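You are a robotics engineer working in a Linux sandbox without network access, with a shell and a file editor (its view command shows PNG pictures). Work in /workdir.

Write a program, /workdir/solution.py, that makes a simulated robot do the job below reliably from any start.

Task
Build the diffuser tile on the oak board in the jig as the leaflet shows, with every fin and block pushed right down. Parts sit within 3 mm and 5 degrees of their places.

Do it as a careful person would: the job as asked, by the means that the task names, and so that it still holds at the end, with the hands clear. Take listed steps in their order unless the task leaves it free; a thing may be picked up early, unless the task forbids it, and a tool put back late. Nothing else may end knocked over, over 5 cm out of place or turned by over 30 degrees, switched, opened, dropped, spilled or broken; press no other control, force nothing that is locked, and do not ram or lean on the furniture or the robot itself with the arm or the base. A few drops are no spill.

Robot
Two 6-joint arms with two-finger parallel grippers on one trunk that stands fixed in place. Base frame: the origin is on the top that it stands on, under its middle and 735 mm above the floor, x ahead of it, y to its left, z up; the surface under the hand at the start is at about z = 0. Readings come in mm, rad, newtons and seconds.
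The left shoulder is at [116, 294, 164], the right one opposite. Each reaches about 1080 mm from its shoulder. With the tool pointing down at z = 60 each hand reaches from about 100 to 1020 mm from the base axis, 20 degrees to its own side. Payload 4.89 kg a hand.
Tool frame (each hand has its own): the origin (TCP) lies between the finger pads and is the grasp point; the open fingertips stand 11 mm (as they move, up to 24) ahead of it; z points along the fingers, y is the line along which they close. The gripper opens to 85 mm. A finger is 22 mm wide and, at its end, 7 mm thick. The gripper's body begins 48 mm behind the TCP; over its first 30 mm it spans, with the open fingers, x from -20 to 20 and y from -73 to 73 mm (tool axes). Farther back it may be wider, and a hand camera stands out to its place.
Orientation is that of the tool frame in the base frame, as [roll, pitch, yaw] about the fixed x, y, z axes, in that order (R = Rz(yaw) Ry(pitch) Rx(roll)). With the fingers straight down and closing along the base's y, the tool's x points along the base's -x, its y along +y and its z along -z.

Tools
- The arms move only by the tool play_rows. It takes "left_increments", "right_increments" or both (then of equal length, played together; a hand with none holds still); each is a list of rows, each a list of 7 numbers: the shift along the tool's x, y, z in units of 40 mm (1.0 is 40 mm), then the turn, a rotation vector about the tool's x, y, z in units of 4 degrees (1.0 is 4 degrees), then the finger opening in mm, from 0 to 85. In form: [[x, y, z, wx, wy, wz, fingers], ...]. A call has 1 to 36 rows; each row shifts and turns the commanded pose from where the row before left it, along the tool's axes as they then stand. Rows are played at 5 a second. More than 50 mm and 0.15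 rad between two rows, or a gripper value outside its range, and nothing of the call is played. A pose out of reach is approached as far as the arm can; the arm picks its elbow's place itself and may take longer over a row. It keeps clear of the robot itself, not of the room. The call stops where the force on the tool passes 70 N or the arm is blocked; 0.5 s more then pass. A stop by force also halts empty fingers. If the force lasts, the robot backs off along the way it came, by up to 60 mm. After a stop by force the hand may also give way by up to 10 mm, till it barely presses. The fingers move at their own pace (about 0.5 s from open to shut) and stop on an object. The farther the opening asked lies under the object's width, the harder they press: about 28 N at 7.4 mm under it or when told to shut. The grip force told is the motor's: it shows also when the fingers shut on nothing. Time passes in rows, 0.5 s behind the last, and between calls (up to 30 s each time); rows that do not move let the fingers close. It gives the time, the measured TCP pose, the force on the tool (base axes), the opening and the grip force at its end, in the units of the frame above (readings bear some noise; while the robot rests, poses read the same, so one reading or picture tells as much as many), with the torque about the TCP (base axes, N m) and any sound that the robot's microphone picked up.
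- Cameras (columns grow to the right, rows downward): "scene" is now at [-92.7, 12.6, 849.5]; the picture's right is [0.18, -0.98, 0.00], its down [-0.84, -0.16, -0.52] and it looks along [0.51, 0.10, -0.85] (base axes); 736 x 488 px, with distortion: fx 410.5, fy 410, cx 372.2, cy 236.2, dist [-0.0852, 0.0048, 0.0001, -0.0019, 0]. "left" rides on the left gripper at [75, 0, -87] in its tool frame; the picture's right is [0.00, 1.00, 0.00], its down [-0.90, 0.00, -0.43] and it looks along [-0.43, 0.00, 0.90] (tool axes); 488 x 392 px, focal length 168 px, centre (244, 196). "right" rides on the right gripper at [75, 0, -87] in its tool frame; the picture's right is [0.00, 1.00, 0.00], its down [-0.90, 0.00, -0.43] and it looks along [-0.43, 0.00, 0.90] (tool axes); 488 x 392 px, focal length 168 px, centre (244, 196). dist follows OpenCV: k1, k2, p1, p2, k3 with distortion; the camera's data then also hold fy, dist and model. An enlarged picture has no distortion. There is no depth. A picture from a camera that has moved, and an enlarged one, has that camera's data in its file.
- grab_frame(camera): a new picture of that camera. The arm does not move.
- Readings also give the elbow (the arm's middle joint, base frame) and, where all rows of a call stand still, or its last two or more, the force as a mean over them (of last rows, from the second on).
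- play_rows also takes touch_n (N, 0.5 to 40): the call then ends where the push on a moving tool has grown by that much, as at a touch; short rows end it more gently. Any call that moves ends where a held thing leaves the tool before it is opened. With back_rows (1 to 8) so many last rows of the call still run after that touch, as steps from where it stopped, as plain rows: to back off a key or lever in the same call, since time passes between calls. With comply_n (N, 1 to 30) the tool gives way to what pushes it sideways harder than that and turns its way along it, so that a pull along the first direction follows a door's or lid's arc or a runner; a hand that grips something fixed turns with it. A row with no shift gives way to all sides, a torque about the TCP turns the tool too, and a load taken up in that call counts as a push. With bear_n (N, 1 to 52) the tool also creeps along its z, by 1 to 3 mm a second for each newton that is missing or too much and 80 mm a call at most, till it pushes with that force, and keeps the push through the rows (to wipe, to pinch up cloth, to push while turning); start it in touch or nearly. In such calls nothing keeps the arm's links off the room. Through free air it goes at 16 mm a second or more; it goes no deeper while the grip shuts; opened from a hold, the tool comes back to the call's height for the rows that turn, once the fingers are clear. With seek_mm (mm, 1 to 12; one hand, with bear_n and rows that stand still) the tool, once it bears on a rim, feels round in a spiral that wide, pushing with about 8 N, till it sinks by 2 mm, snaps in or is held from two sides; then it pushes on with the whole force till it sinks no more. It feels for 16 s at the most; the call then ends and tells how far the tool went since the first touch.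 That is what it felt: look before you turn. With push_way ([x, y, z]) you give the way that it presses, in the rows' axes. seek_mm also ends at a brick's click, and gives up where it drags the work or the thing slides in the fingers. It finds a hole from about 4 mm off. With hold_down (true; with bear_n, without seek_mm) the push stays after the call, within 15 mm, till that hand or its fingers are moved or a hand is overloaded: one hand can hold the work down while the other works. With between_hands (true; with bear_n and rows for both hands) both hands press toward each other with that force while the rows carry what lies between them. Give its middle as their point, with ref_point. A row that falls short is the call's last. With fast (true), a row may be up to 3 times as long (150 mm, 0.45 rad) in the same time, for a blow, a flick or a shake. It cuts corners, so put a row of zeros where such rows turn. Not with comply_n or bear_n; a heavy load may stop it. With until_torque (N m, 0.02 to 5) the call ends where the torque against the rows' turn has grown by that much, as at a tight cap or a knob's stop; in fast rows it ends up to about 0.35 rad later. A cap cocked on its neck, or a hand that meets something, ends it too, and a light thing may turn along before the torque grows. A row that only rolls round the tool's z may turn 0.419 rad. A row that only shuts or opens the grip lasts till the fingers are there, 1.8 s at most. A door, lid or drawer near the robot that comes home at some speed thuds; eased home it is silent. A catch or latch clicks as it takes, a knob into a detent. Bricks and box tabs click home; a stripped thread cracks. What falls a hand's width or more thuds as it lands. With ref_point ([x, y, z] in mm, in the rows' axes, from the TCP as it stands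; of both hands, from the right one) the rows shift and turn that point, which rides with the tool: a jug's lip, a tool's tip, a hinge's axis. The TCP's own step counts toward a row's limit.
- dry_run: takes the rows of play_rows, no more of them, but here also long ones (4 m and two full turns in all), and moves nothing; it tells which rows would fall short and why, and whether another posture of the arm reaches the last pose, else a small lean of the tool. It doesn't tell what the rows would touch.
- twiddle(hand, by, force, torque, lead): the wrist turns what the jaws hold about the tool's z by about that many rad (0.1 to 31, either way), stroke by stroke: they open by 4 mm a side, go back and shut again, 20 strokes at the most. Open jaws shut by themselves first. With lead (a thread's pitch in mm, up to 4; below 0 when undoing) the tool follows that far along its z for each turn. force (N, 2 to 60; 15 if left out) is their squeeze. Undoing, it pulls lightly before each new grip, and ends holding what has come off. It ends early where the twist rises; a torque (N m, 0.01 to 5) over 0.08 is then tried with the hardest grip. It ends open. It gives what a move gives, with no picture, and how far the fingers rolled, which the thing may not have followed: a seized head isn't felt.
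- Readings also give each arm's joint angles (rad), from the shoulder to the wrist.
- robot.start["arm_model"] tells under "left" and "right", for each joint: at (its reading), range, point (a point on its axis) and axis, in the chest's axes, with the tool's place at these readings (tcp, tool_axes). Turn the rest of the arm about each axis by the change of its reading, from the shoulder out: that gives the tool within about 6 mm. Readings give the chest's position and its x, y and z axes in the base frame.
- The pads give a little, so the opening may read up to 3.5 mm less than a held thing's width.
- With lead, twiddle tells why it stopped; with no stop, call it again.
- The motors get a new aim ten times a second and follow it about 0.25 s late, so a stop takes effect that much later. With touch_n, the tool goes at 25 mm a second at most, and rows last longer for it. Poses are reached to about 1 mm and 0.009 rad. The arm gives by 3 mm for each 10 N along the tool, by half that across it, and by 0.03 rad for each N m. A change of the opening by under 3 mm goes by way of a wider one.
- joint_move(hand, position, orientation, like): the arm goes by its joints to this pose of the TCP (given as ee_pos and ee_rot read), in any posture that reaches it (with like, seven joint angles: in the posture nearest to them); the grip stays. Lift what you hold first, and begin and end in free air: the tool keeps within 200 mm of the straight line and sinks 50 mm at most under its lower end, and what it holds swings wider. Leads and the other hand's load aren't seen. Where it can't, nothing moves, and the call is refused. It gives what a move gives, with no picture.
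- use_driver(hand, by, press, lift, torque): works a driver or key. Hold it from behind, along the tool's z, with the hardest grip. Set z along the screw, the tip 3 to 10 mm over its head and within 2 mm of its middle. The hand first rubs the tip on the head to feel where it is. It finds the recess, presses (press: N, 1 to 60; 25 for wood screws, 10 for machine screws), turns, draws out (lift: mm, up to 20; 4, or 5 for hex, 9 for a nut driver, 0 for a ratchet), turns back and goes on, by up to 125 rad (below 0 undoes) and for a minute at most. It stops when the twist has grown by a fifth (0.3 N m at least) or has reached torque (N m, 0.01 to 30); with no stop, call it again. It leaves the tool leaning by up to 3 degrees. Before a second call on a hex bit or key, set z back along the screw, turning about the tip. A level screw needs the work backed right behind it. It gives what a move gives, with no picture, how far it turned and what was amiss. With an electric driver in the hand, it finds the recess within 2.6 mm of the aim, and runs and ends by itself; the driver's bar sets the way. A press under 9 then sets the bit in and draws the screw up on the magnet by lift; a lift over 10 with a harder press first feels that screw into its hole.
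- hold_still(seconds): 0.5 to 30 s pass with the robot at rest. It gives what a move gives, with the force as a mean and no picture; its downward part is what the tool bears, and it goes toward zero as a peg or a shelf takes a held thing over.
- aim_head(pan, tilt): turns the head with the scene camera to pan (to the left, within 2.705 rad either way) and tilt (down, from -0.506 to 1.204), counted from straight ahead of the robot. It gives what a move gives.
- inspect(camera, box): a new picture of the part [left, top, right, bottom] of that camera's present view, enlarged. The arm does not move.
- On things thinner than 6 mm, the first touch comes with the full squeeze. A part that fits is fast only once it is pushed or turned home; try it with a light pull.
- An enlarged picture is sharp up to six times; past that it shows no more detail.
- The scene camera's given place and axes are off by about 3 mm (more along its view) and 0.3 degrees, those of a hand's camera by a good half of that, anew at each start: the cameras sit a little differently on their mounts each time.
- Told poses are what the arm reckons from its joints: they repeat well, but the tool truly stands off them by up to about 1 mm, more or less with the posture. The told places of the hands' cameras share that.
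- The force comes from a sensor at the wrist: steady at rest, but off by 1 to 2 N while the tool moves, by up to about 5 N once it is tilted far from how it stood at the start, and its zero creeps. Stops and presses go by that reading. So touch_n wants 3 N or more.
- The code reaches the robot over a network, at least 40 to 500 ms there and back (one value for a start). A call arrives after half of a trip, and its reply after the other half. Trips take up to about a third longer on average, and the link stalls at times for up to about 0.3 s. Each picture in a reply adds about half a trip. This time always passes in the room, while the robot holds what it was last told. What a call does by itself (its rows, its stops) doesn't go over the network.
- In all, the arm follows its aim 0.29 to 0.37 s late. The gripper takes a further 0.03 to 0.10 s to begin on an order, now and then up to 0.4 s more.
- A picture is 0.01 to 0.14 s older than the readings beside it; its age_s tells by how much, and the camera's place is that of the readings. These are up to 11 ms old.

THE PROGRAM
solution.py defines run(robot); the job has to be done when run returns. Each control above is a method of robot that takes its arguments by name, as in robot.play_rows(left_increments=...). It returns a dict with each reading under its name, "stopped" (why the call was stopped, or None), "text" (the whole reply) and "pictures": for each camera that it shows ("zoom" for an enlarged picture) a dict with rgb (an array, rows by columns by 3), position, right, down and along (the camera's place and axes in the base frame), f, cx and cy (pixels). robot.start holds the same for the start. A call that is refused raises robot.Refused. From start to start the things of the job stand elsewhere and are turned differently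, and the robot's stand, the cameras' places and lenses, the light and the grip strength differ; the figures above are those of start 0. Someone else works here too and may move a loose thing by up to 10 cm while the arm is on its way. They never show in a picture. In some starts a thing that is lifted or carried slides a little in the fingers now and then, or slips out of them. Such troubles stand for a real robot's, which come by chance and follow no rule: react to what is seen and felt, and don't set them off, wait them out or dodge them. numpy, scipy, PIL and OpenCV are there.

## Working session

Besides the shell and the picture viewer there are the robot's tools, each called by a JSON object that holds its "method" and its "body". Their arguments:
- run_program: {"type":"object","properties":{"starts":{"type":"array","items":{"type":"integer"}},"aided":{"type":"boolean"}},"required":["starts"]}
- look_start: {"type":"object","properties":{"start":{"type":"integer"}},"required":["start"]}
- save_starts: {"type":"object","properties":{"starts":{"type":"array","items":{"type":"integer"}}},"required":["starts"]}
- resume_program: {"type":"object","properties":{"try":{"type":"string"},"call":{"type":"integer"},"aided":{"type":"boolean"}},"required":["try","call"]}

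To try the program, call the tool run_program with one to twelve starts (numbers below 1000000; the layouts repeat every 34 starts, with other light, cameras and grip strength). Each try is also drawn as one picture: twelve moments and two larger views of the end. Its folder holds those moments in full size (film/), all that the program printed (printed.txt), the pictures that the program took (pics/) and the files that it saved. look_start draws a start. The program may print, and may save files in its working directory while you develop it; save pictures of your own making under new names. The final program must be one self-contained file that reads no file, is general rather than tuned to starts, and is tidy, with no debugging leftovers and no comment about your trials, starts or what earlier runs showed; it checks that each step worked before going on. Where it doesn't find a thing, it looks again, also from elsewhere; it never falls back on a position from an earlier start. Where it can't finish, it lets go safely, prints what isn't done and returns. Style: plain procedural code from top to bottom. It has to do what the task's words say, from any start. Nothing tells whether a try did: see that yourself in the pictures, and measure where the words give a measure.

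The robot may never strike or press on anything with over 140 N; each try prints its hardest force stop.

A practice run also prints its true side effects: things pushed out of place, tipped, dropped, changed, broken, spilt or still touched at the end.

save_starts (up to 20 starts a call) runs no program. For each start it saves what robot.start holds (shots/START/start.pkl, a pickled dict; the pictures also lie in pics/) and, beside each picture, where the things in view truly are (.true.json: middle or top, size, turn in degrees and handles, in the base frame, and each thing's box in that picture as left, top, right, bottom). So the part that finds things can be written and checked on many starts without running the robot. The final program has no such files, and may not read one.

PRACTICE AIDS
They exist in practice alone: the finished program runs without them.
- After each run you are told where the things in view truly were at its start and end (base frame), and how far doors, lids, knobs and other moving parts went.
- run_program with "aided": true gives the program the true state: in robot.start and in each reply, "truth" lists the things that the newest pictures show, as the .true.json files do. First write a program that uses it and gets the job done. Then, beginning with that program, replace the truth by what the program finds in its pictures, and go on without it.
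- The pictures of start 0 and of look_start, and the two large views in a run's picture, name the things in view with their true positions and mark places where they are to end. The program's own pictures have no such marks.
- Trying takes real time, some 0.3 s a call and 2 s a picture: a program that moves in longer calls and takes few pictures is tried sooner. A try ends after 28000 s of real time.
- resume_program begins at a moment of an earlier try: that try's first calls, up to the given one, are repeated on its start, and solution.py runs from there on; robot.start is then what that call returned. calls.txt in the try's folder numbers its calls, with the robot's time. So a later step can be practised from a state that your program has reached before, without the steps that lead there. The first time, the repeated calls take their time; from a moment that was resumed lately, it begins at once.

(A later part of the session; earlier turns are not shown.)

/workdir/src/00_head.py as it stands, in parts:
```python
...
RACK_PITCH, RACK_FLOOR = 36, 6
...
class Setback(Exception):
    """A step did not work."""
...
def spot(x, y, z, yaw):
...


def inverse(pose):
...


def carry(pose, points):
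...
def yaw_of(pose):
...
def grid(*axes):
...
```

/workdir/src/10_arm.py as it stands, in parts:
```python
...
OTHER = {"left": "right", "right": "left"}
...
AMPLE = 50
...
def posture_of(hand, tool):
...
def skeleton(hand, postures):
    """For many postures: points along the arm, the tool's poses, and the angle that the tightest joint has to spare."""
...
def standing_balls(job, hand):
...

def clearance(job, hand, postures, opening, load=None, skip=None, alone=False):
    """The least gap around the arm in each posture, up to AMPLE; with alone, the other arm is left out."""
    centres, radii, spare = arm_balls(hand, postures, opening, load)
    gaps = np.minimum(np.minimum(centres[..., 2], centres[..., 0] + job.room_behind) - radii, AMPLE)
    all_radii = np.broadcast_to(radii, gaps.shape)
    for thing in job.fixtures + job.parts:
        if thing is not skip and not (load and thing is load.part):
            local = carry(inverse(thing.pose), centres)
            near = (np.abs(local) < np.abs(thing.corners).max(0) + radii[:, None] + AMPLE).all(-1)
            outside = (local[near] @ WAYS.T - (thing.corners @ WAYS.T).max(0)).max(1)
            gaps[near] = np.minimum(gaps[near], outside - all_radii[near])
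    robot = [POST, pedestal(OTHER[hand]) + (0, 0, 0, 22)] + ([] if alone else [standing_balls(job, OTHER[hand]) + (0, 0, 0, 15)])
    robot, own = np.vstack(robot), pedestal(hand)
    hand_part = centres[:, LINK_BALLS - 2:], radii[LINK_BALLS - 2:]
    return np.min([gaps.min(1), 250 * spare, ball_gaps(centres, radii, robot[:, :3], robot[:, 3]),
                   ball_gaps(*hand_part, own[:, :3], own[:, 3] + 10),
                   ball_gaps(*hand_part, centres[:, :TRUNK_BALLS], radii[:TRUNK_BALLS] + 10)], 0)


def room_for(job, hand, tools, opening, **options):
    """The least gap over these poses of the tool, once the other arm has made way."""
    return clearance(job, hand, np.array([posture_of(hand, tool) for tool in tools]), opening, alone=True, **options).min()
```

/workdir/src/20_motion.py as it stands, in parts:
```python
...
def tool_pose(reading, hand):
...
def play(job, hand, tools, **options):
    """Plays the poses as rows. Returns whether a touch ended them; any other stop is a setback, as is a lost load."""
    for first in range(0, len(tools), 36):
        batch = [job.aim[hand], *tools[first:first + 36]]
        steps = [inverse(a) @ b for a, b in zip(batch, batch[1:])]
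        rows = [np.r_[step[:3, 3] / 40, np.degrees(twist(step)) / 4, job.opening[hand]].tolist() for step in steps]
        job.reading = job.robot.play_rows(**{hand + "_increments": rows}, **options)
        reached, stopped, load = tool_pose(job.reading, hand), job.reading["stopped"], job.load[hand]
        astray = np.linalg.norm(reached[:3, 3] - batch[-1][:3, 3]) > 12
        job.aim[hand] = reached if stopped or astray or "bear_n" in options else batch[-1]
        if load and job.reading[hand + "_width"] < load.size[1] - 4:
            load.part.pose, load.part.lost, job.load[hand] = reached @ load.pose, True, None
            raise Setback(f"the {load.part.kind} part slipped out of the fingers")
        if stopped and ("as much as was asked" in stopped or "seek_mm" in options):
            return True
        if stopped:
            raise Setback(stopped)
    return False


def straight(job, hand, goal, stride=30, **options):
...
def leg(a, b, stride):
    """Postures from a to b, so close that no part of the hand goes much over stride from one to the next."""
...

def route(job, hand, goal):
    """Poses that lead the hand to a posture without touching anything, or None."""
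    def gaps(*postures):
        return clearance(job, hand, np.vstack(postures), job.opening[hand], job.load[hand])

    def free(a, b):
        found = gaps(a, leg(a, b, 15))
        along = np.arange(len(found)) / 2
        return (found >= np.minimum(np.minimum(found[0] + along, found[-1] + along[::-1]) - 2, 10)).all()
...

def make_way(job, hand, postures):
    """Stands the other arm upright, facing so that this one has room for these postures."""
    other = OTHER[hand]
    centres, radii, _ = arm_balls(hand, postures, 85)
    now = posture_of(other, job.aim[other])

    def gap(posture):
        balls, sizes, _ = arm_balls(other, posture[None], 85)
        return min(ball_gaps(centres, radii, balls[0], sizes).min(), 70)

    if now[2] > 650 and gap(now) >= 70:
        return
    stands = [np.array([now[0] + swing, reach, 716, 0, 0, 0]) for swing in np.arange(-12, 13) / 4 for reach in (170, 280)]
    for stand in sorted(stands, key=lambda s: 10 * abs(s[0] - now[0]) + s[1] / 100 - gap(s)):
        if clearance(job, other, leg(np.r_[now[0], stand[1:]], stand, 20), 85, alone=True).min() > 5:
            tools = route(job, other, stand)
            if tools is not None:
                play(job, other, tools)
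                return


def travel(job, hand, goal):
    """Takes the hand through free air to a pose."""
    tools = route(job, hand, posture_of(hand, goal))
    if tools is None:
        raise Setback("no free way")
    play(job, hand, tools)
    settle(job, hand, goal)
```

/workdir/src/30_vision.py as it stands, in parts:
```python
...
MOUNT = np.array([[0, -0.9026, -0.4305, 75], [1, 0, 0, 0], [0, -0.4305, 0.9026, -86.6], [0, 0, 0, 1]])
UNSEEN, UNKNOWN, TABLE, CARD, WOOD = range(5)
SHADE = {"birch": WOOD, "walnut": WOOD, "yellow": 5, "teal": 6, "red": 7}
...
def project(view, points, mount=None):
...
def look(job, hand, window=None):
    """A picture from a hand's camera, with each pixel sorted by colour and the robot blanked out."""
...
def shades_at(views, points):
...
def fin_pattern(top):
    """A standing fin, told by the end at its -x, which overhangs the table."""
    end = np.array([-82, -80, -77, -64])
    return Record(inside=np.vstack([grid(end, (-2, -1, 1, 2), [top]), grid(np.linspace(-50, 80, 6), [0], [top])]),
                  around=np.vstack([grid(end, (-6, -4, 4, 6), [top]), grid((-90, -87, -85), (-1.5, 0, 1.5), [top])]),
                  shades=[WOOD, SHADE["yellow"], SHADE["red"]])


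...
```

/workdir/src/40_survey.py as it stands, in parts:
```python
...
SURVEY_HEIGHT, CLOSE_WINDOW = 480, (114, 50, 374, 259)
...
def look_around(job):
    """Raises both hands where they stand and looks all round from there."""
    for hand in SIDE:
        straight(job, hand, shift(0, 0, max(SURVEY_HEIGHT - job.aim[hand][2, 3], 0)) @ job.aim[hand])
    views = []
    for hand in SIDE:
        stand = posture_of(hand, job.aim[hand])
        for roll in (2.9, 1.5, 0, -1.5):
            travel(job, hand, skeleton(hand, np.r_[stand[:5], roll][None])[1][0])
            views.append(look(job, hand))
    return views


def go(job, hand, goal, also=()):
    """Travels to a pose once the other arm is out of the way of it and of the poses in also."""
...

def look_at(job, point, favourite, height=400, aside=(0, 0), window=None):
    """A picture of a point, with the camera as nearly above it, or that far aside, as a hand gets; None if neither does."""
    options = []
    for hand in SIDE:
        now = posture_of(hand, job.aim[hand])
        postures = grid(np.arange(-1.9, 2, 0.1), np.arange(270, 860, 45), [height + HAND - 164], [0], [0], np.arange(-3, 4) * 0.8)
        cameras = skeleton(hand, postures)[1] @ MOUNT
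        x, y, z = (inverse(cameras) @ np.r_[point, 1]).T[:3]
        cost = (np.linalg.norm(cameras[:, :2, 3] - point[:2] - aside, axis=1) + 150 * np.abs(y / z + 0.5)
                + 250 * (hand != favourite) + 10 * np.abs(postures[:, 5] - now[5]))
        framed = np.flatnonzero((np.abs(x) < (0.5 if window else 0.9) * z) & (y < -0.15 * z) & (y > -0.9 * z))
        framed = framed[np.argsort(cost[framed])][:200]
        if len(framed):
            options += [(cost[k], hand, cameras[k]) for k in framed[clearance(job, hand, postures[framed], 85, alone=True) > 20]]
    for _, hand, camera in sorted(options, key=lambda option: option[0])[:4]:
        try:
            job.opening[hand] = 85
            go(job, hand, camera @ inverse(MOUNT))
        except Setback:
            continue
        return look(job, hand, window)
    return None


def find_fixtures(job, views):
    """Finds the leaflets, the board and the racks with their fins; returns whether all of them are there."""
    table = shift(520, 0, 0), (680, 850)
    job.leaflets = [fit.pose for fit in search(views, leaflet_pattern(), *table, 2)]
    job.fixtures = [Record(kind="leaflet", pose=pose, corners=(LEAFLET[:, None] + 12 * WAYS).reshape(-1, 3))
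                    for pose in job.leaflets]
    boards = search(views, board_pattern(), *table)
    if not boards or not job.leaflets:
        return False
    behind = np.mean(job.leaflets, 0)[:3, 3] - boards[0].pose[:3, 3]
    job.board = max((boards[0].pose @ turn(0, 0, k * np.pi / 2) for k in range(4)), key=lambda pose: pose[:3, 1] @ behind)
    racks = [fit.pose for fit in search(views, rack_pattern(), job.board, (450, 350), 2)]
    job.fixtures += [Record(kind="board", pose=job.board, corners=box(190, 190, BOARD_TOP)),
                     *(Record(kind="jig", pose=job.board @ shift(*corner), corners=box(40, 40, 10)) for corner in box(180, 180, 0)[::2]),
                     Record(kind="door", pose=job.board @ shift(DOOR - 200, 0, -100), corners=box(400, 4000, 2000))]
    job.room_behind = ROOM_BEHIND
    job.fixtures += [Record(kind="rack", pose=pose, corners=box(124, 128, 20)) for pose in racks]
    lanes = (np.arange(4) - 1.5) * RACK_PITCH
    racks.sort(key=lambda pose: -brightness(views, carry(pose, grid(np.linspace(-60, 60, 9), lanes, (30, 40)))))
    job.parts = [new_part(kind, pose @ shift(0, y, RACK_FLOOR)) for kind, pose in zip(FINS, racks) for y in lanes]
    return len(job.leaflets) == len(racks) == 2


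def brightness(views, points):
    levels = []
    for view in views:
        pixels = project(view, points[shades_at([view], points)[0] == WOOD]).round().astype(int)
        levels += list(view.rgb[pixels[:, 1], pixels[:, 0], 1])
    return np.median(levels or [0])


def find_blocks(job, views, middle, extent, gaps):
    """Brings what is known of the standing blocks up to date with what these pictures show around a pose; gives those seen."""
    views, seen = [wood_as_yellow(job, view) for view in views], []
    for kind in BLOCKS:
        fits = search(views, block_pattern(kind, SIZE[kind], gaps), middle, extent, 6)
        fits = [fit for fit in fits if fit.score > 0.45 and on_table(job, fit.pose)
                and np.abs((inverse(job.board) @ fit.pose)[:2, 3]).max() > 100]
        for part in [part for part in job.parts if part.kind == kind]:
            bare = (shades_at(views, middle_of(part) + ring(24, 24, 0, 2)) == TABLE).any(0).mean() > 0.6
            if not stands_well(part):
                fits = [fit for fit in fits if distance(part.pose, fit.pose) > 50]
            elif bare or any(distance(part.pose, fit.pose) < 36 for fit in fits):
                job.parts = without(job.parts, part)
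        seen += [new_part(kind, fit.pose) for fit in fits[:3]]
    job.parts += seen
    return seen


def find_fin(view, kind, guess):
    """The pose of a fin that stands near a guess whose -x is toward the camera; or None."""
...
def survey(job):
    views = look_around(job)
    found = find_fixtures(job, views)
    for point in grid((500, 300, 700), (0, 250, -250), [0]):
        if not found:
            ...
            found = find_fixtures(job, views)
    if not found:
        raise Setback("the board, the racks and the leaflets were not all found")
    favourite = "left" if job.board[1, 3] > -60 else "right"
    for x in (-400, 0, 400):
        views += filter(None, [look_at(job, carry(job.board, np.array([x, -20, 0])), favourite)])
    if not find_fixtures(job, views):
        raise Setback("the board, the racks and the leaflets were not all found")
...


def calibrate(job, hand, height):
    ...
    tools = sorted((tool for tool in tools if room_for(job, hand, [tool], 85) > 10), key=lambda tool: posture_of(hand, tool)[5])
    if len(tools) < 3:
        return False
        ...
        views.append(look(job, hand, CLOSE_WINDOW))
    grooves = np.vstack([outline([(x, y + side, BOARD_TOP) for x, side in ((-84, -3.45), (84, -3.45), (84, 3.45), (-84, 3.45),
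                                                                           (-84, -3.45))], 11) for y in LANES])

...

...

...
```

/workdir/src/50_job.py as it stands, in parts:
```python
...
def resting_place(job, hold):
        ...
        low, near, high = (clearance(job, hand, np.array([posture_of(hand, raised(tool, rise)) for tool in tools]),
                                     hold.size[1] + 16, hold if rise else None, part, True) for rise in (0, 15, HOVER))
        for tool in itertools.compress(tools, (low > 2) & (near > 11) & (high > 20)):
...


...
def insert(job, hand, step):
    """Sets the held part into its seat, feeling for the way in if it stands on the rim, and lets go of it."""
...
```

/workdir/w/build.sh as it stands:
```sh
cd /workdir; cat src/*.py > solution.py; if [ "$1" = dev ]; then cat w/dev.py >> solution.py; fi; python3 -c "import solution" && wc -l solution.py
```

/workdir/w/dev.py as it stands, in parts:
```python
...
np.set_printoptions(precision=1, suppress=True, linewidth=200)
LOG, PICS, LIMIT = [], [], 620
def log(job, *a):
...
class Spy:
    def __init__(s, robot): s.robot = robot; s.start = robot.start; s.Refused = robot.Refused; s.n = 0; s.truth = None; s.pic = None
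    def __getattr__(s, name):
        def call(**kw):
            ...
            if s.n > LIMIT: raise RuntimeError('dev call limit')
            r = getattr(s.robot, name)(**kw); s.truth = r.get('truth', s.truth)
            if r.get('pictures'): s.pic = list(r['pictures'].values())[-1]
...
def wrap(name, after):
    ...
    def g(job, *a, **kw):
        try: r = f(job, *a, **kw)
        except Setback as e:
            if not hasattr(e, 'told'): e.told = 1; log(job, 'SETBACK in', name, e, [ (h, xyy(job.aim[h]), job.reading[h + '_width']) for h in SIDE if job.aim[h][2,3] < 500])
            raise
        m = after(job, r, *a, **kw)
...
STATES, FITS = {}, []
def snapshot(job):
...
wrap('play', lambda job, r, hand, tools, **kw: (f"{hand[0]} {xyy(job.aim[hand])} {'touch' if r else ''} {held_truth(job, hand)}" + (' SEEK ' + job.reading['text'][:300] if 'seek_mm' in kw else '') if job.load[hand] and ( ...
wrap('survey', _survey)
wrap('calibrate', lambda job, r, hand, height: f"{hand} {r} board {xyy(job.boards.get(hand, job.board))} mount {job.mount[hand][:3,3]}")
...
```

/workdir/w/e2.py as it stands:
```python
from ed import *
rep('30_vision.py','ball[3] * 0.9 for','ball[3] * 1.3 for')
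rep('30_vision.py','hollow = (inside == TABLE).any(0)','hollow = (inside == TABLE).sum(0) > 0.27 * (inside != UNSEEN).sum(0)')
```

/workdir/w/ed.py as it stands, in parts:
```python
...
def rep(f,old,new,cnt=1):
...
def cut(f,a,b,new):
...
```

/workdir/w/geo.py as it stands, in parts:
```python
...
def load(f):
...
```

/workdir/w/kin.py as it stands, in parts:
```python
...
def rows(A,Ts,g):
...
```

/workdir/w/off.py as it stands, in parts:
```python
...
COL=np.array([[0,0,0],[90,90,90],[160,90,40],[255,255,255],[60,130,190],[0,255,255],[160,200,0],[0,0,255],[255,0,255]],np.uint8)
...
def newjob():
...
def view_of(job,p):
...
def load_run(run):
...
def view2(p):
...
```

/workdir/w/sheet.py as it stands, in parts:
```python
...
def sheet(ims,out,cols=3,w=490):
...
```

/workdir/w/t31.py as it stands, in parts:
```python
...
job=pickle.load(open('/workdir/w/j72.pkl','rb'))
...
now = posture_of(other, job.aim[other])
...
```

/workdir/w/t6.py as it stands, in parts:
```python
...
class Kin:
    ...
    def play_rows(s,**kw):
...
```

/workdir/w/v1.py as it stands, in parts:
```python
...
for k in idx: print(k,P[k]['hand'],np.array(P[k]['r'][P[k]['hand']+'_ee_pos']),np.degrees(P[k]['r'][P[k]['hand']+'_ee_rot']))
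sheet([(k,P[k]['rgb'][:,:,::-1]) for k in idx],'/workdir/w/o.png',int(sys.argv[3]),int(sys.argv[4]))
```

{"method": "resume_program", "body": {"try": "015_start72", "call": 28}}

```text
start 72: the program ran to its end; ended at 64 s after 34 calls; force stops 0; side effects: none; picture: runs/017_start72/film.png
truly, at the start (base frame, mm): walnut fin middle [314.0, -122.0, 26.0], turned -10.0 degrees; walnut fin middle [307.0, -158.0, 26.0], turned -10.0 degrees; birch fin middle [267.0, 254.0, 29.0], turned -82.0 degrees; walnut fin middle [301.0, -193.0, 26.0], turned -10.0 degrees; birch fin middle [303.0, 259.0, 29.0], turned -82.0 degrees; walnut fin middle [295.0, -229.0, 26.0], turned -10.0 degrees; medium teal block middle [304.0, -324.0, 23.0], turned -83.0 degrees; short yellow block middle [293.0, 421.0, 13.0], turned -74.0 degrees; tall red block middle [289.0, -394.0, 32.0], turned -62.0 degrees; short yellow block middle [378.0, 407.0, 13.0], turned -105.0 degrees; tall red block middle [377.0, -315.0, 32.0], turned -71.0 degrees; medium teal block middle [366.0, -394.0, 23.0], turned -79.0 degrees; tall red block middle [303.0, 499.0, 32.0], turned 20.0 degrees; medium teal block middle [158.0, -295.0, 23.0], turned -103.0 degrees; leaflet middle [566.0, -300.0, 133.0], turned 90.0 degrees; leaflet middle [580.0, 245.0, 133.0], turned -77.0 degrees
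truly, at the end (base frame, mm): birch fin middle [196.0, 245.0, 29.0], turned -82.0 degrees; walnut fin middle [314.0, -122.0, 26.0], turned -10.0 degrees; birch fin middle [231.0, 249.0, 29.0], turned -82.0 degrees; walnut fin middle [307.0, -158.0, 26.0], turned -10.0 degrees; birch fin middle [267.0, 254.0, 29.0], turned -82.0 degrees; walnut fin middle [301.0, -193.0, 26.0], turned -10.0 degrees; birch fin middle [303.0, 259.0, 29.0], turned -82.0 degrees; walnut fin middle [295.0, -229.0, 26.0], turned -10.0 degrees; medium teal block middle [304.0, -324.0, 23.0], turned -83.0 degrees; short yellow block middle [293.0, 421.0, 13.0], turned -74.0 degrees; tall red block middle [289.0, -394.0, 32.0], turned -62.0 degrees; short yellow block middle [378.0, 407.0, 13.0], turned -105.0 degrees; tall red block middle [377.0, -315.0, 32.0], turned -71.0 degrees; medium teal block middle [366.0, -394.0, 23.0], turned -79.0 degrees; tall red block middle [303.0, 499.0, 32.0], turned 20.0 degrees; medium teal block middle [158.0, -295.0, 23.0], turned -103.0 degrees
left uld meet the other arm 7 gap 42..38 balls 23 9
left uld meet the other arm 7 gap 45..39 balls 50 7
left uld meet the other arm 7 gap 49..44 balls 50 7
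left uld meet the other arm 7 gap 32..26 balls 23 9
left uld meet the other arm 5 gap 29..20 balls 23 9
left uld meet the other arm 21 gap 4..1 balls 46 6
left ok 0 gap 77..77 balls 23 9
left uld meet the other arm 8 gap 28..22 balls 23 9
left uld meet the other arm 22 gap 1..0 balls 46 6
left uld meet the other arm 6 gap 26..18 balls 23 9
left ok 35 gap 10..8 balls 26 5
left ok 35 gap 14..14 balls 46 6
left uld meet the other arm 9 gap 20..9 balls 38 6
left uld meet the other arm 5 gap 35..27 balls 23 9
left (1 is at the shoulder) 13 gap 56..55 balls 25 54
left uld meet the other arm 5 gap 42..34 balls 50 7
left uld meet the other arm 18 gap 40..39 balls 50 5
left uld meet the other arm 16 gap 53..52 balls 23 8
left ok 30 gap 64..64 balls 28 5
left (1 is at the shoulder) 13 gap 40..37 balls 25 54
left uld meet the other arm 11 gap 51..49 balls 50 7
left uld meet the other arm 15 gap 60..59 balls 28 6
right uld meet the other arm 17 gap -10..-15 balls 54 25
right uld meet the other arm 23 gap -8..-12 balls 49 51
right ok 35 gap 16..15 balls 23 25
right uld meet the other arm 19 gap -5..-9 balls 47 25
right uld meet the other arm 12 gap -12..-20 balls 54 25
right uld meet the other arm 9 gap -14..-24 balls 54 25
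right ok 17 gap 31..31 balls 54 25
right uld meet the other arm 28 gap -22..-25 balls 54 25
right uld meet the other arm 22 gap -11..-15 balls 54 25
right uld meet the other arm 15 gap -9..-11 balls 54 53
right uld meet the other arm 27 gap -17..-21 balls 49 54
right uld meet the other arm 15 gap -0..-5 balls 47 25
55
calls 34 pics 0
```

```bash
cd /workdir; cat w/ed.py; cat w/v1.py; cat > w/e1.py <<'E'
import sys; sys.path.insert(0,'/workdir/w')
from ed import rep,cut
A='/workdir/src/10_arm.py'; M='/workdir/src/20_motion.py'; S='/workdir/src/40_survey.py'
rep(A,'''def clearance(job, hand, postures, opening, load=None, skip=None, alone=False):
    """The least gap around the arm in each posture, up to AMPLE; with alone, the other arm is left out."""''','''def clearance(job, hand, postures, opening, load=None, skip=None, berth=None):
    """The least gap around the arm in each posture, up to AMPLE; the other arm counts only with a berth to be given to it."""''')
rep(A,'''([] if alone else [standing_balls(job, OTHER[hand]) + (0, 0, 0, 15)])''','''([standing_balls(job, OTHER[hand]) + (0, 0, 0, berth)] if berth else [])''')
rep(A,"opening, alone=True, **options)","opening, **options)")
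rep(M,'''        if stopped:
            raise Setback(stopped)
''','''        if stopped:
            raise Setback(stopped)
        if astray:
            break
''')
rep(M,"def route(job, hand, goal):","def route(job, hand, goal, berth):")
rep(M,"job.opening[hand], job.load[hand])","job.opening[hand], job.load[hand], berth=berth)")
rep(M,'''def make_way(job''','''def follow(job, hand, goal):
    """Takes the hand to a posture, giving the other arm a wider berth whenever the robot stops short; says if it got there."""
    for berth in (15, 50, 80):
        tools = route(job, hand, goal, berth)
        if tools is None:
            break
        play(job, hand, tools)
        if job.aim[hand] is tools[-1]:
            return True
    return False


def make_way(job''')
cut(M,"    for stand in sorted(stands","def travel",'''    stands = (stand for stand in sorted(stands, key=lambda s: 10 * abs(s[0] - now[0]) + s[1] / 100 - gap(s))
              if clearance(job, other, leg(np.r_[now[0], stand[1:]], stand, 20), 85).min() > 5)
    for stand in itertools.islice(stands, 8):
        if follow(job, other, stand):
            return


''')
rep(M,'''    tools = route(job, hand, posture_of(hand, goal))
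    if tools is None:
        raise Setback("no free way")
    play(job, hand, tools)
''','''    if not follow(job, hand, posture_of(hand, goal)):
        raise Setback("no free way")
''')
E
python w/e1.py; sed -i 's/, alone=True)/)/' src/*.py; sed -i 's/hold if rise else None, part, True)/hold if rise else None, part)/' src/50_job.py; grep -n "alone" src/*.py; sed -n 108,150p src/20_motion.py; head -3 runs/015_start89/log.txt | cut -c1-400; python w/v1.py 015_start89 0,1,2,3,4,5,6,7,8,9,10 4 400
```

```text
import sys
def rep(f,old,new,cnt=1):
    p='/workdir/'+(f if '/' in f else 'src/'+f); s=open(p).read()
    assert s.count(old)>=1,('missing',f,old[:60])
    assert cnt==0 or s.count(old)==cnt,('count',s.count(old),old[:60])
    open(p,'w').write(s.replace(old,new))
def cut(f,a,b,new):
    p='/workdir/'+(f if '/' in f else 'src/'+f); s=open(p).read()
    i=s.index(a); j=s.index(b,i+1) if b else len(s)
    open(p,'w').write(s[:i]+new+s[j:])
from off import *
import sys
P=load_run(sys.argv[1])
idx=eval(sys.argv[2])
for k in idx: print(k,P[k]['hand'],np.array(P[k]['r'][P[k]['hand']+'_ee_pos']),np.degrees(P[k]['r'][P[k]['hand']+'_ee_rot']))
sheet([(k,P[k]['rgb'][:,:,::-1]) for k in idx],'/workdir/w/o.png',int(sys.argv[3]),int(sys.argv[4]))
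src/10_arm.py:95:def clearance(job, hand, postures, opening, load=None, skip=None, alone=False):
src/10_arm.py:96:    """The least gap around the arm in each posture, up to AMPLE; with alone, the other arm is left out."""
src/10_arm.py:106:    robot = [POST, pedestal(OTHER[hand]) + (0, 0, 0, 22)] + ([] if alone else [standing_balls(job, OTHER[hand]) + (0, 0, 0, 15)])
src/10_arm.py:116:    return clearance(job, hand, np.array([posture_of(hand, tool) for tool in tools]), opening, alone=True, **options).min()
    now = posture_of(other, job.aim[other])

    def gap(posture):
        balls, sizes, _ = arm_balls(other, posture[None], 85)
        return min(ball_gaps(centres, radii, balls[0], sizes).min(), 70)

    if now[2] > 650 and gap(now) >= 70:
        return
    stands = [np.array([now[0] + swing, reach, 716, 0, 0, 0]) for swing in np.arange(-12, 13) / 4 for reach in (170, 280)]
    for stand in sorted(stands, key=lambda s: 10 * abs(s[0] - now[0]) + s[1] / 100 - gap(s)):
        if clearance(job, other, leg(np.r_[now[0], stand[1:]], stand, 20), 85).min() > 5:
            tools = route(job, other, stand)
            if tools is not None:
                play(job, other, tools)
                return


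def travel(job, hand, goal):
    """Takes the hand through free air to a pose."""
    tools = route(job, hand, posture_of(hand, goal))
    if tools is None:
        raise Setback("no free way")
    play(job, hand, tools)
    settle(job, hand, goal)


[ 27   65.5] survey board (326.1,131.8,0.0,-89.8) leaf ['(572.0,383.6,0.0,-93.3)', '(566.0,-206.8,0.0,89.9)'] b(235.0,-28.7,6.0,172.1) w(294.8,339.9,6.0,84.7) y(231.4,-326.9,0.0,39.3) y(323.1,469.1,0.0,26.9) y(413.3,510.0,0.0,1.6) t(183.8,-212.1,0.0,-2.5) t(397.3,-287.9,0.0,27.5) t(296.7,-229.8,0.0,102.2) r(374.3,-158.5,0.0,-3.8) r(374.4,399.5,0.0,-2.5) r(308.1,-324.0,0.0,75.1)
[ 38  110.4] push tips 0.1 at 12
[ 39  111.8] calibrate right True board (325.0,129.4,-0.5,-89.9) mount [ 75.9  -0.9 -90.1]
0 left [338.1 763.4 479.7] [-179.9    0.    55.1]
1 left [338.1 763.3 479.6] [-179.8    0.1  -25.5]
2 left [338.3 763.4 479.7] [ 179.9    0.  -111.5]
3 left [338.3 763.4 479.6] [180.    0.  162.6]
4 right [385.9  46.3 479.4] [-180.     0.1   27.6]
5 right [385.8  46.3 479.7] [-179.9    0.1  -52.6]
6 right [385.8  46.3 479.4] [-179.7    0.1 -138.7]
7 right [385.6  46.2 479.8] [-179.9    0.1  135.6]
8 left [358.5 461.9 399.6] [-179.8    0.1  122.8]
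9 left [249.1  85.9 400. ] [180.    0.   48.4]
10 left [ 196.1 -299.3  400.7] [-180.    -0.2   19.5]Traceback (most recent call last):
  File "/workdir/w/e1.py", line 4, in <module>
    rep(A,'''def clearance(job, hand, postures, opening, load=None, skip=None, alone=False):
    ~~~^^^^^^^^^^^^^^^^^^^^^^^^^^^^^^^^^^^^^^^^^^^^^^^^^^^^^^^^^^^^^^^^^^^^^^^^^^^^^^^^^^^^^
        """The least gap around the arm in each posture, up to AMPLE; with alone, the other arm is left out."""''','''def clearance(job, hand, postures, opening, load=None, skip=None, berth=None):
        ^^^^^^^^^^^^^^^^^^^^^^^^^^^^^^^^^^^^^^^^^^^^^^^^^^^^^^^^^^^^^^^^^^^^^^^^^^^^^^^^^^^^^^^^^^^^^^^^^^^^^^^^^^^^^^^^^^^^^^^^^^^^^^^^^^^^^^^^^^^^^^^^^^^^^^^^^^^^^^^^^^^^^^^^^^^^^^^^^^^^^^^^^^^^
        """The least gap around the arm in each posture, up to AMPLE; the other arm counts only with a berth to be given to it."""''')
        ^^^^^^^^^^^^^^^^^^^^^^^^^^^^^^^^^^^^^^^^^^^^^^^^^^^^^^^^^^^^^^^^^^^^^^^^^^^^^^^^^^^^^^^^^^^^^^^^^^^^^^^^^^^^^^^^^^^^^^^^^^^^^^
  File "/workdir/w/ed.py", line 3, in rep
    p='/workdir/'+(f if '/' in f else 'src/'+f); s=open(p).read()
                                                   ~~~~^^^
FileNotFoundError: [Errno 2] No such file or directory: '/workdir//workdir/src/10_arm.py'
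```

```bash
cd /workdir; sed -i "s#'/workdir/src/#'#g" w/e1.py; python w/e1.py; grep -n "alone" src/*.py; sed -n 100,150p src/20_motion.py
```

```text
                    joined.append(ways[-1])
            if len(joined) == 2:
                return poses(joined[0] + joined[1][-2::-1])
    return None


def follow(job, hand, goal):
    """Takes the hand to a posture, giving the other arm a wider berth whenever the robot stops short; says if it got there."""
    for berth in (15, 50, 80):
        tools = route(job, hand, goal, berth)
        if tools is None:
            break
        play(job, hand, tools)
        if job.aim[hand] is tools[-1]:
            return True
    return False


def make_way(job, hand, postures):
    """Stands the other arm upright, facing so that this one has room for these postures."""
    other = OTHER[hand]
    centres, radii, _ = arm_balls(hand, postures, 85)
    now = posture_of(other, job.aim[other])

    def gap(posture):
        balls, sizes, _ = arm_balls(other, posture[None], 85)
        return min(ball_gaps(centres, radii, balls[0], sizes).min(), 70)

    if now[2] > 650 and gap(now) >= 70:
        return
    stands = [np.array([now[0] + swing, reach, 716, 0, 0, 0]) for swing in np.arange(-12, 13) / 4 for reach in (170, 280)]
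    stands = (stand for stand in sorted(stands, key=lambda s: 10 * abs(s[0] - now[0]) + s[1] / 100 - gap(s))
              if clearance(job, other, leg(np.r_[now[0], stand[1:]], stand, 20), 85).min() > 5)
    for stand in itertools.islice(stands, 8):
        if follow(job, other, stand):
            return


def travel(job, hand, goal):
    """Takes the hand through free air to a pose."""
    if not follow(job, hand, posture_of(hand, goal)):
        raise Setback("no free way")
    settle(job, hand, goal)
```

View /workdir/w/o.png

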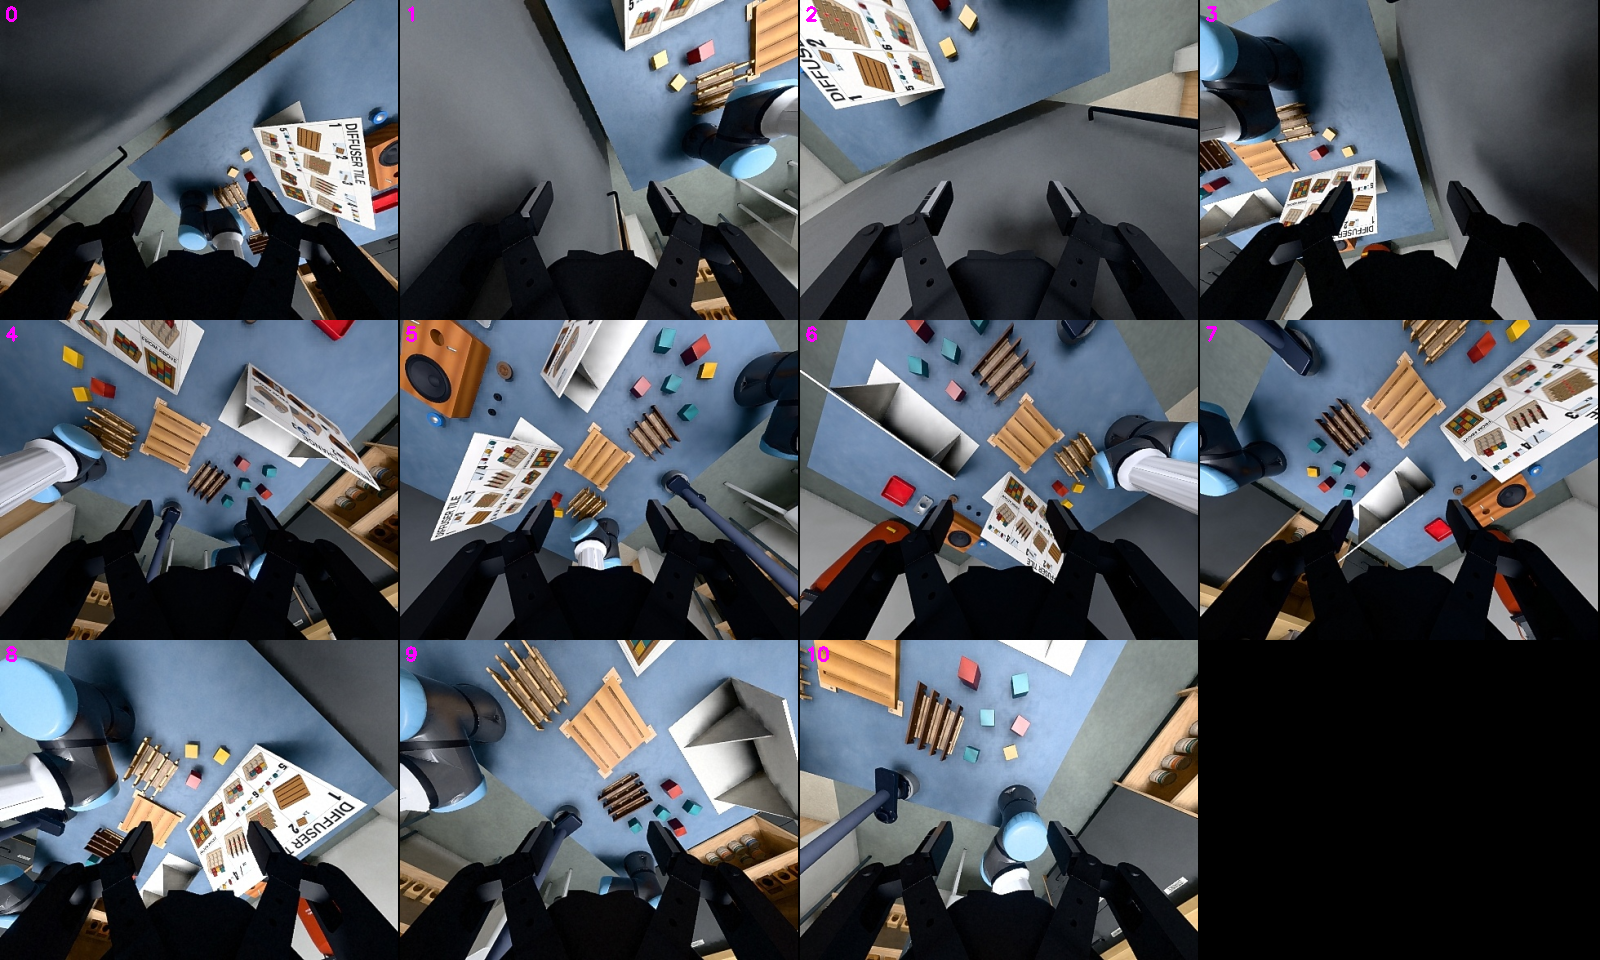

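```bash
cd /workdir; cat w/t5.py; ls runs | cut -c1-3 | uniq -c | tr '\n' ' '
```

```text
from off import *
ims=[]
MID,EXT=shift(520,0,0),(680,850)
f=lambda fits:[(float(round(q.score,2)),*np.round(q.pose[:2,3]).astype(int).tolist(),round(np.degrees(yaw_of(q.pose)))) for q in fits]
for s in (34,37,38,43,55,59,61):
    P=[p for p in pickle.load(open(f'../runs/011_start{s}/pics.pkl','rb')) if p['hand']!='scene']
    job=newjob(); V=[view_of(job,p) for p in P]; TR=truths(P)
    t0=time.time()
    L=search(V,leaflet_pattern(),MID,EXT,3); t1=time.time()
    print(s,'leaf',f(L),round(t1-t0,1))
    for v in V:
        v.shades[silhouettes(v,[carry(q.pose,LEAFLET) for q in L[:2]])]=UNSEEN
    B=search(V,board_pattern(),MID,EXT,3); print('  board',f(B),'racks',f(search(V,rack_pattern(),B[0].pose,(400,400),4)))
    o=[]
    for k in BLOCKS:
        o.append(k)
        for q in search(V,block_pattern(k,SIZE[k],(4,7)),MID,EXT,4):
            T=q.pose
            t=min([t for t in TR if k in t['name']],key=lambda t:np.hypot(*(t['centre'][:2]-T[:2,3])))
            o.append((float(round(q.score,2)),round(np.hypot(*(t['centre'][:2]-T[:2,3]))),round((np.degrees(yaw_of(T))-t['yaw']+45)%90-45)))
    print('  ',*o,round(time.time()-t0,1))
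    for k in (0,5) if s in (34,59,61) else ():
        im=V[k].rgb[:,:,::-1].copy()
        for q in L[:2]:
            u=project(V[k],carry(q.pose,LEAFLET)).astype(int)
            for a,b in ((0,1),(1,2),(0,2),(3,4),(4,5),(3,5),(0,3),(1,4),(2,5)): cv2.line(im,tuple(u[a]),tuple(u[b]),(0,0,255),1)
        ims.append((s,im))
sheet(ims,'a.png',3,488)
      1 002       1 004       6 005       1 006       1 007       1 008       1 009       1 010       8 011       1 012       4 013       8 014       8 015       1 016       1 017 
```

```bash
cd /workdir; cat > w/t32.py <<'E'
exec(open('/workdir/w/off.py').read())
import os
def levels(views,pose):
    lanes = (np.arange(4) - 1.5) * RACK_PITCH
    pts=carry(pose, grid(np.linspace(-75, 75, 11), lanes, (30, 40)))
    L=[]
    for v in views:
        sh=shades_at([v],pts)[0]
        px=project(v,pts[~np.isin(sh,(UNSEEN,TABLE,CARD))]).round().astype(int)
        px=np.clip(px,0,(487,391))
        L+=list(v.rgb[px[:,1],px[:,0]].astype(float))
    L=np.array(L)
    return len(L), np.median(L[:,1]), np.percentile(L[:,1],25), np.median((L[:,1]+4)/(L[:,0]+4))
for run in sorted(glob.glob('/workdir/runs/01[345]_*'))[int(sys.argv[1])::2]:
    P=load_run(os.path.basename(run)+'/../'+os.path.basename(run))[:11]
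    P=[p for p in P if p['f']<170]
    job=newjob(); V=[view_of(job,p) for p in P]
    ok=find_fixtures(job,V)
    R=sorted([f.pose for f in job.fixtures if f.kind=='rack'],key=lambda p:(inverse(job.board)@p)[0,3])
    print(run[-12:],ok,[(round((inverse(job.board)@r)[0,3]),*[round(float(x),2) for x in levels(V,r)]) for r in R],flush=True)
E
(python w/t32.py 0 > /tmp/a & python w/t32.py 1 > /tmp/b; wait); cat /tmp/a /tmp/b
```

```text
/013_start68 True [(-214, 804.0, 111.0, 81.0, 0.77), (193, 762.0, 46.0, 25.0, 0.7)]
/013_start93 True [(-222, 767.0, 57.0, 45.0, 0.69), (197, 699.0, 21.0, 13.0, 0.58)]
s/014_start0 True [(-216, 760.0, 92.0, 70.0, 0.81), (194, 656.0, 28.0, 14.0, 0.69)]
/014_start68 True [(-215, 803.0, 112.0, 83.0, 0.77), (191, 788.0, 43.5, 25.0, 0.7)]
/014_start72 True [(-223, 469.0, 62.0, 47.0, 0.67), (203, 480.0, 58.0, 32.5, 0.72)]
/014_start83 True [(-218, 741.0, 75.0, 53.0, 0.76), (216, 691.0, 27.0, 14.0, 0.63)]
s/015_start0 True [(-217, 788.0, 87.0, 67.0, 0.81), (193, 556.0, 27.5, 16.0, 0.68)]
015_start112 True [(-227, 686.0, 85.5, 57.0, 0.75), (218, 702.0, 23.0, 14.0, 0.54)]
015_start129 True [(-253, 615.0, 121.0, 80.0, 0.8), (212, 534.0, 31.0, 20.0, 0.6)]
/015_start83 True [(-220, 678.0, 76.0, 53.0, 0.78), (215, 639.0, 55.0, 18.0, 0.76)]
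/013_start71 True [(-237, 609.0, 100.0, 74.0, 0.75), (208, 521.0, 65.0, 32.0, 0.74)]
/013_start95 True [(-256, 652.0, 58.5, 47.0, 0.68), (213, 611.0, 22.0, 14.0, 0.56)]
014_start101 True [(-220, 759.0, 73.0, 55.5, 0.71), (188, 740.0, 55.0, 24.0, 0.7)]
/014_start71 True [(-237, 607.0, 97.0, 72.0, 0.74), (206, 533.0, 67.0, 37.0, 0.75)]
/014_start78 True [(-225, 753.0, 83.0, 58.0, 0.79), (216, 727.0, 32.0, 15.0, 0.69)]
/014_start93 True [(-223, 830.0, 56.0, 44.0, 0.69), (198, 690.0, 21.0, 13.0, 0.6)]
015_start105 True [(-237, 652.0, 91.0, 66.0, 0.79), (207, 710.0, 40.0, 18.0, 0.72)]
015_start114 True [(-218, 770.0, 103.0, 68.0, 0.78), (195, 521.0, 41.0, 21.0, 0.68)]
/015_start72 True [(-221, 484.0, 66.0, 48.0, 0.68), (204, 529.0, 52.0, 21.0, 0.71)]
/015_start89 True [(-216, 584.0, 83.0, 38.0, 0.79), (212, 549.0, 26.0, 6.0, 0.63)]
```

```bash
cd /workdir; cat > w/e1.py <<'E'
import sys; sys.path.insert(0,'/workdir/w')
from ed import rep,cut
S='40_survey.py'
cut(S,"def brightness(","def find_blocks",'''def brightness(views, points):
    """How light the darker ones of these points look."""
    levels = []
    for view in views:
        pixels = project(view, points[~np.isin(shades_at([view], points)[0], (UNSEEN, TABLE, CARD))]).astype(int)
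        levels += list(view.rgb[pixels[:, 1], pixels[:, 0], 1])
    return np.percentile(levels or [0], 20)


''')
rep(S,"grid(np.linspace(-60, 60, 9), lanes, (30, 40))","grid(np.linspace(-75, 75, 11), lanes, (30, 40))")
rep(S,'''    favourite = "left" if job.board[1, 3] > -60 else "right"
    for x in (-400, 0, 400):
        views += filter(None, [look_at(job, carry(job.board, np.array([x, -20, 0])), favourite)])
''','''    for point in carry(job.board, grid((-400, 0, 400), [-20], [0])):
        views += filter(None, [look_at(job, point, "left" if point[1] > -60 else "right")])
''')
E
python w/e1.py; grep "NOT SEEN" runs/015_start1{12,29}/log.txt | cut -c1-250; cat > w/t33.py <<'E'
exec(open('/workdir/w/off.py').read())
ims=[]
for run,ks in (('015_start112',(24,30,34)),('015_start129',(19,))):
    P=load_run(run)
    for k in ks:
        v=view2(P[k]); ims+=[(k,v.rgb[:,:,::-1]),(k,COL[v.shades])]
sheet(ims,'/workdir/w/o.png',4,400)
E
python w/t33.py
```

```text
runs/015_start112/log.txt:[141  332.6] look_closely #24 r NOT SEEN walnut(669.0,-210.0,6.0,90.7){'name': 'walnut fin', 'centre': [671.0, -213.0, 26.0], 'size': [167.0, 6.0, 40.0], 'yaw': 90.0, 'tilt': 0, 'foot_top_z': [6.0, 46.0]}
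runs/015_start112/log.txt:[183  427.7] look_closely #30 r NOT SEEN walnut(741.0,-209.2,6.0,90.7){'name': 'walnut fin', 'centre': [744.0, -213.0, 26.0], 'size': [167.0, 6.0, 40.0], 'yaw': 90.0, 'tilt': 0, 'foot_top_z': [6.0, 46.0]}
runs/015_start112/log.txt:[195  461.0] look_closely #34 r NOT SEEN walnut(744.5,-213.3,6.0,-90.0){'name': 'walnut fin', 'centre': [744.0, -213.0, 26.0], 'size': [167.0, 6.0, 40.0], 'yaw': 90.0, 'tilt': 0, 'foot_top_z': [6.0, 46.0]}
runs/015_start129/log.txt:[104  213.4] look_closely #19 l NOT SEEN walnut(375.1,166.2,6.0,84.2){'name': 'walnut fin', 'centre': [371.0, 165.0, 26.0], 'size': [167.0, 6.0, 40.0], 'yaw': -96.0, 'tilt': 0, 'foot_top_z': [6.0, 46.0]}
```

View /workdir/w/o.png

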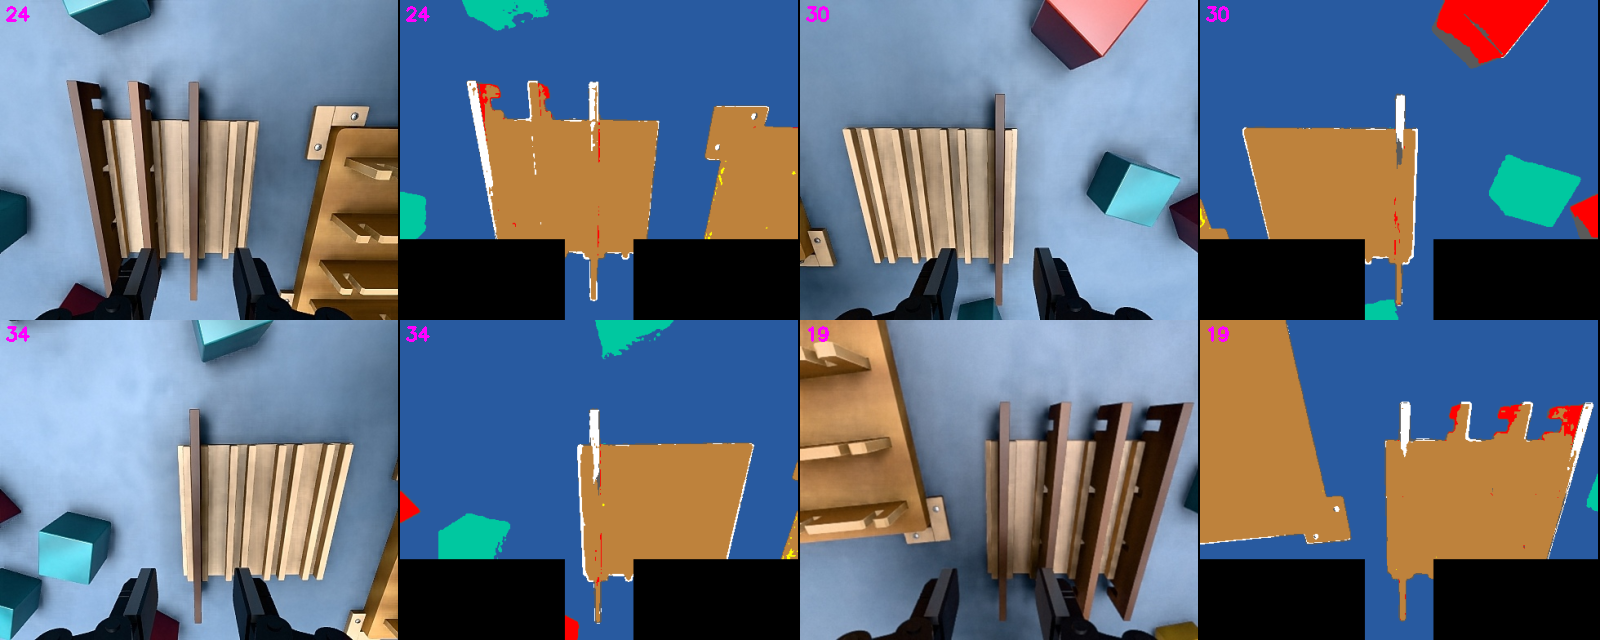

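```bash
cd /workdir; cat > w/e1.py <<'E'
import sys; sys.path.insert(0,'/workdir/w')
from ed import rep,cut
rep('30_vision.py','''[top])]),
                  shades=[WOOD, SHADE["yellow"], SHADE["red"]])''','''[top])]),
                  shades=[UNKNOWN, CARD, WOOD, SHADE["yellow"], SHADE["red"]])''')
E
python w/e1.py; cat > w/t34.py <<'E'
exec(open('/workdir/w/off.py').read())
import os
E=[]
for run in sorted(glob.glob('/workdir/runs/01[45]_*'))[int(sys.argv[1])::2]:
    P=load_run(os.path.basename(run)+'/../'+os.path.basename(run))
    for k,p in enumerate(P):
        if not p['window'] or p['window'][0]!=114 or not p['truth']: continue
        T=tool_pose(p['r'],p['hand'])
        c=[t for t in p['truth'] if 'fin' in t['name'] and np.hypot(*(t['centre'][:2]-T[:2,3]))<12 and t['tilt']<2 and t['centre'][2]<31]
        if not c: continue
        t=c[0]; kind=t['name'].split()[0]
        g=spot(T[0,3],T[1,3],6 if t['foot_top_z'][0]>3 else 0,yaw_of(T)+np.pi)
        q=find_fin(view2(p),kind,g)
        if q is None: print(run[-12:],k,'NONE'); continue
        d=(q[:2,3]-t['centre'][:2])@q[:2,:2]; a=(np.degrees(yaw_of(q))-t['yaw']+90)%180-90
        E.append([*d,a])
        if np.abs(d).max()>2.2 or abs(a)>2: print(run[-12:],k,kind,d,a)
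E=np.array(E); print(len(E),np.round(E.mean(0),2).tolist(),np.round(E.std(0),2).tolist())
E
(python w/t34.py 0 > /tmp/a & python w/t34.py 1 > /tmp/b; wait); cat /tmp/a /tmp/b
```

```text
/014_start68 18 birch [-2.3  0.6] -0.09389027178869469
/014_start68 20 birch [-2.2  0.1] 0.04774185409118559
65 [-0.25, -0.13, 0.07] [0.67, 0.47, 0.46]
51 [-0.42, -0.11, 0.03] [0.62, 0.38, 0.25]
```

```bash
cd /workdir; cat > w/e1.py <<'E'
import sys; sys.path.insert(0,'/workdir/w')
from ed import rep,cut
S='40_survey.py'
rep(S,'''            travel(job, hand, skeleton(hand, np.r_[stand[:5], roll][None])[1][0])
            views.append(look(job, hand))
''','''            if follow(job, hand, np.r_[stand[:5], roll]):
                views.append(look(job, hand))
''')
rep(S,'''def look_at(job''','''def look_from(job, hand, tool, window):
    """A picture from a pose of the tool; None if the hand does not get there."""
    job.opening[hand] = 85
    try:
        go(job, hand, tool)
    except Setback:
        return None
    return look(job, hand, window)


def look_at(job''')
cut(S,"    for _, hand, camera in sorted(options","def find_fixtures",'''    options.sort(key=lambda option: option[0])
    return next(filter(None, (look_from(job, hand, camera @ inverse(MOUNT), window) for _, hand, camera in options[:4])), None)


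''')
cut(S,"    if len(tools) < 3:","    grooves = ",'''    spread = np.linspace(0, len(tools) - 1, min(4, len(tools))).round().astype(int)
    views = list(filter(None, [look_from(job, hand, tools[k], CLOSE_WINDOW) for k in spread]))
    if len(views) < 3:
        return False
''')
D='w/dev.py'
rep(D,"LOG, PICS, LIMIT = [], [], 620","LOG, PICS, LIMIT, INJECT = [], [], 1100, 0.45")
rep(D,"s.truth = None; s.pic = None","s.truth = None; s.pic = None; s.drop = None; s.dice = np.random.default_rng(int(abs(robot.start['left_ee_pos'][0] * 1000 + robot.start['pictures'].get('scene', {'f': 1})['f'] * 100)))")
rep(D,"            r = getattr(s.robot, name)(**kw); s.truth","""            if s.drop and name == 'play_rows':
                key, size, phase, share = s.drop; rows = kw.get(key)
                if rows and rows[0][6] > 0: s.drop = None
                elif rows and (phase == 'lift' or (phase == 'travel' and len(rows) > 6 and 'touch_n' not in kw) or (phase == 'down' and len(rows) <= 3 and rows[0][2] > 0.2) or 'touch_n' in kw):
                    k = int(share * len(rows) * (0.3 if 'touch_n' in kw else 1)); s.drop = None; s.n += 1
                    r = s.robot.play_rows(**{**kw, key: rows[:k] + [rows[k][:6] + [size + 12]] + [[0] * 6 + [size + 12]]})
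                    r = dict(s.robot.play_rows(**{key: [[0] * 7] * 3}), stopped='injected drop'); s.truth = r.get('truth', s.truth)
                    LOG.append(f"[{s.n:3d} {r['time']:6.1f}] INJECT {phase} {share:.2f} at {r[key[:-10] + 'ee_pos']} w {r[key[:-10] + 'width']}")
                    return r
            r = getattr(s.robot, name)(**kw); s.truth""")
rep(D,"wrap('survey', _survey)","""def _fingers(job, r, hand, opening):
    s = job.robot; w = job.reading[hand + '_width']
    if INJECT and opening == 0 and w > 3 and not job.load[OTHER[hand]] and s.dice.random() < INJECT * (1 if len(job.fixtures) != getattr(s, 'last', 0) else 0.1):
        s.last = len(job.fixtures); s.drop = (hand + '_increments', float(w), s.dice.choice(['lift', 'travel', 'down', 'push'], p=[.25, .45, .2, .1]), s.dice.random())
wrap('set_fingers', _fingers)
wrap('survey', _survey)""")
rep(D,"""        except Setback as e:
            if not hasattr(e, 'told'):""","""        except Setback as e:
            if 'slipped' in str(e): STATES[job.robot.n] = snapshot(job)
            if not hasattr(e, 'told'):""")
E
python w/e1.py; sh w/build.sh dev; grep -n "slipped" runs/015_start83/log.txt | cut -c1-200
```

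```text
1514 solution.py
15:[ 63  158.6] SETBACK in play the birch part slipped out of the fingers [('left', '(799.2,181.8,135.9,178.5)', 0.0)]
84:[183  406.5] SETBACK in play the walnut part slipped out of the fingers [('left', '(310.3,125.7,129.9,105.2)', 0.0)]
183:[354  783.2] SETBACK in play the teal part slipped out of the fingers [('left', '(139.5,20.4,133.4,6.4)', 0.0)]
```

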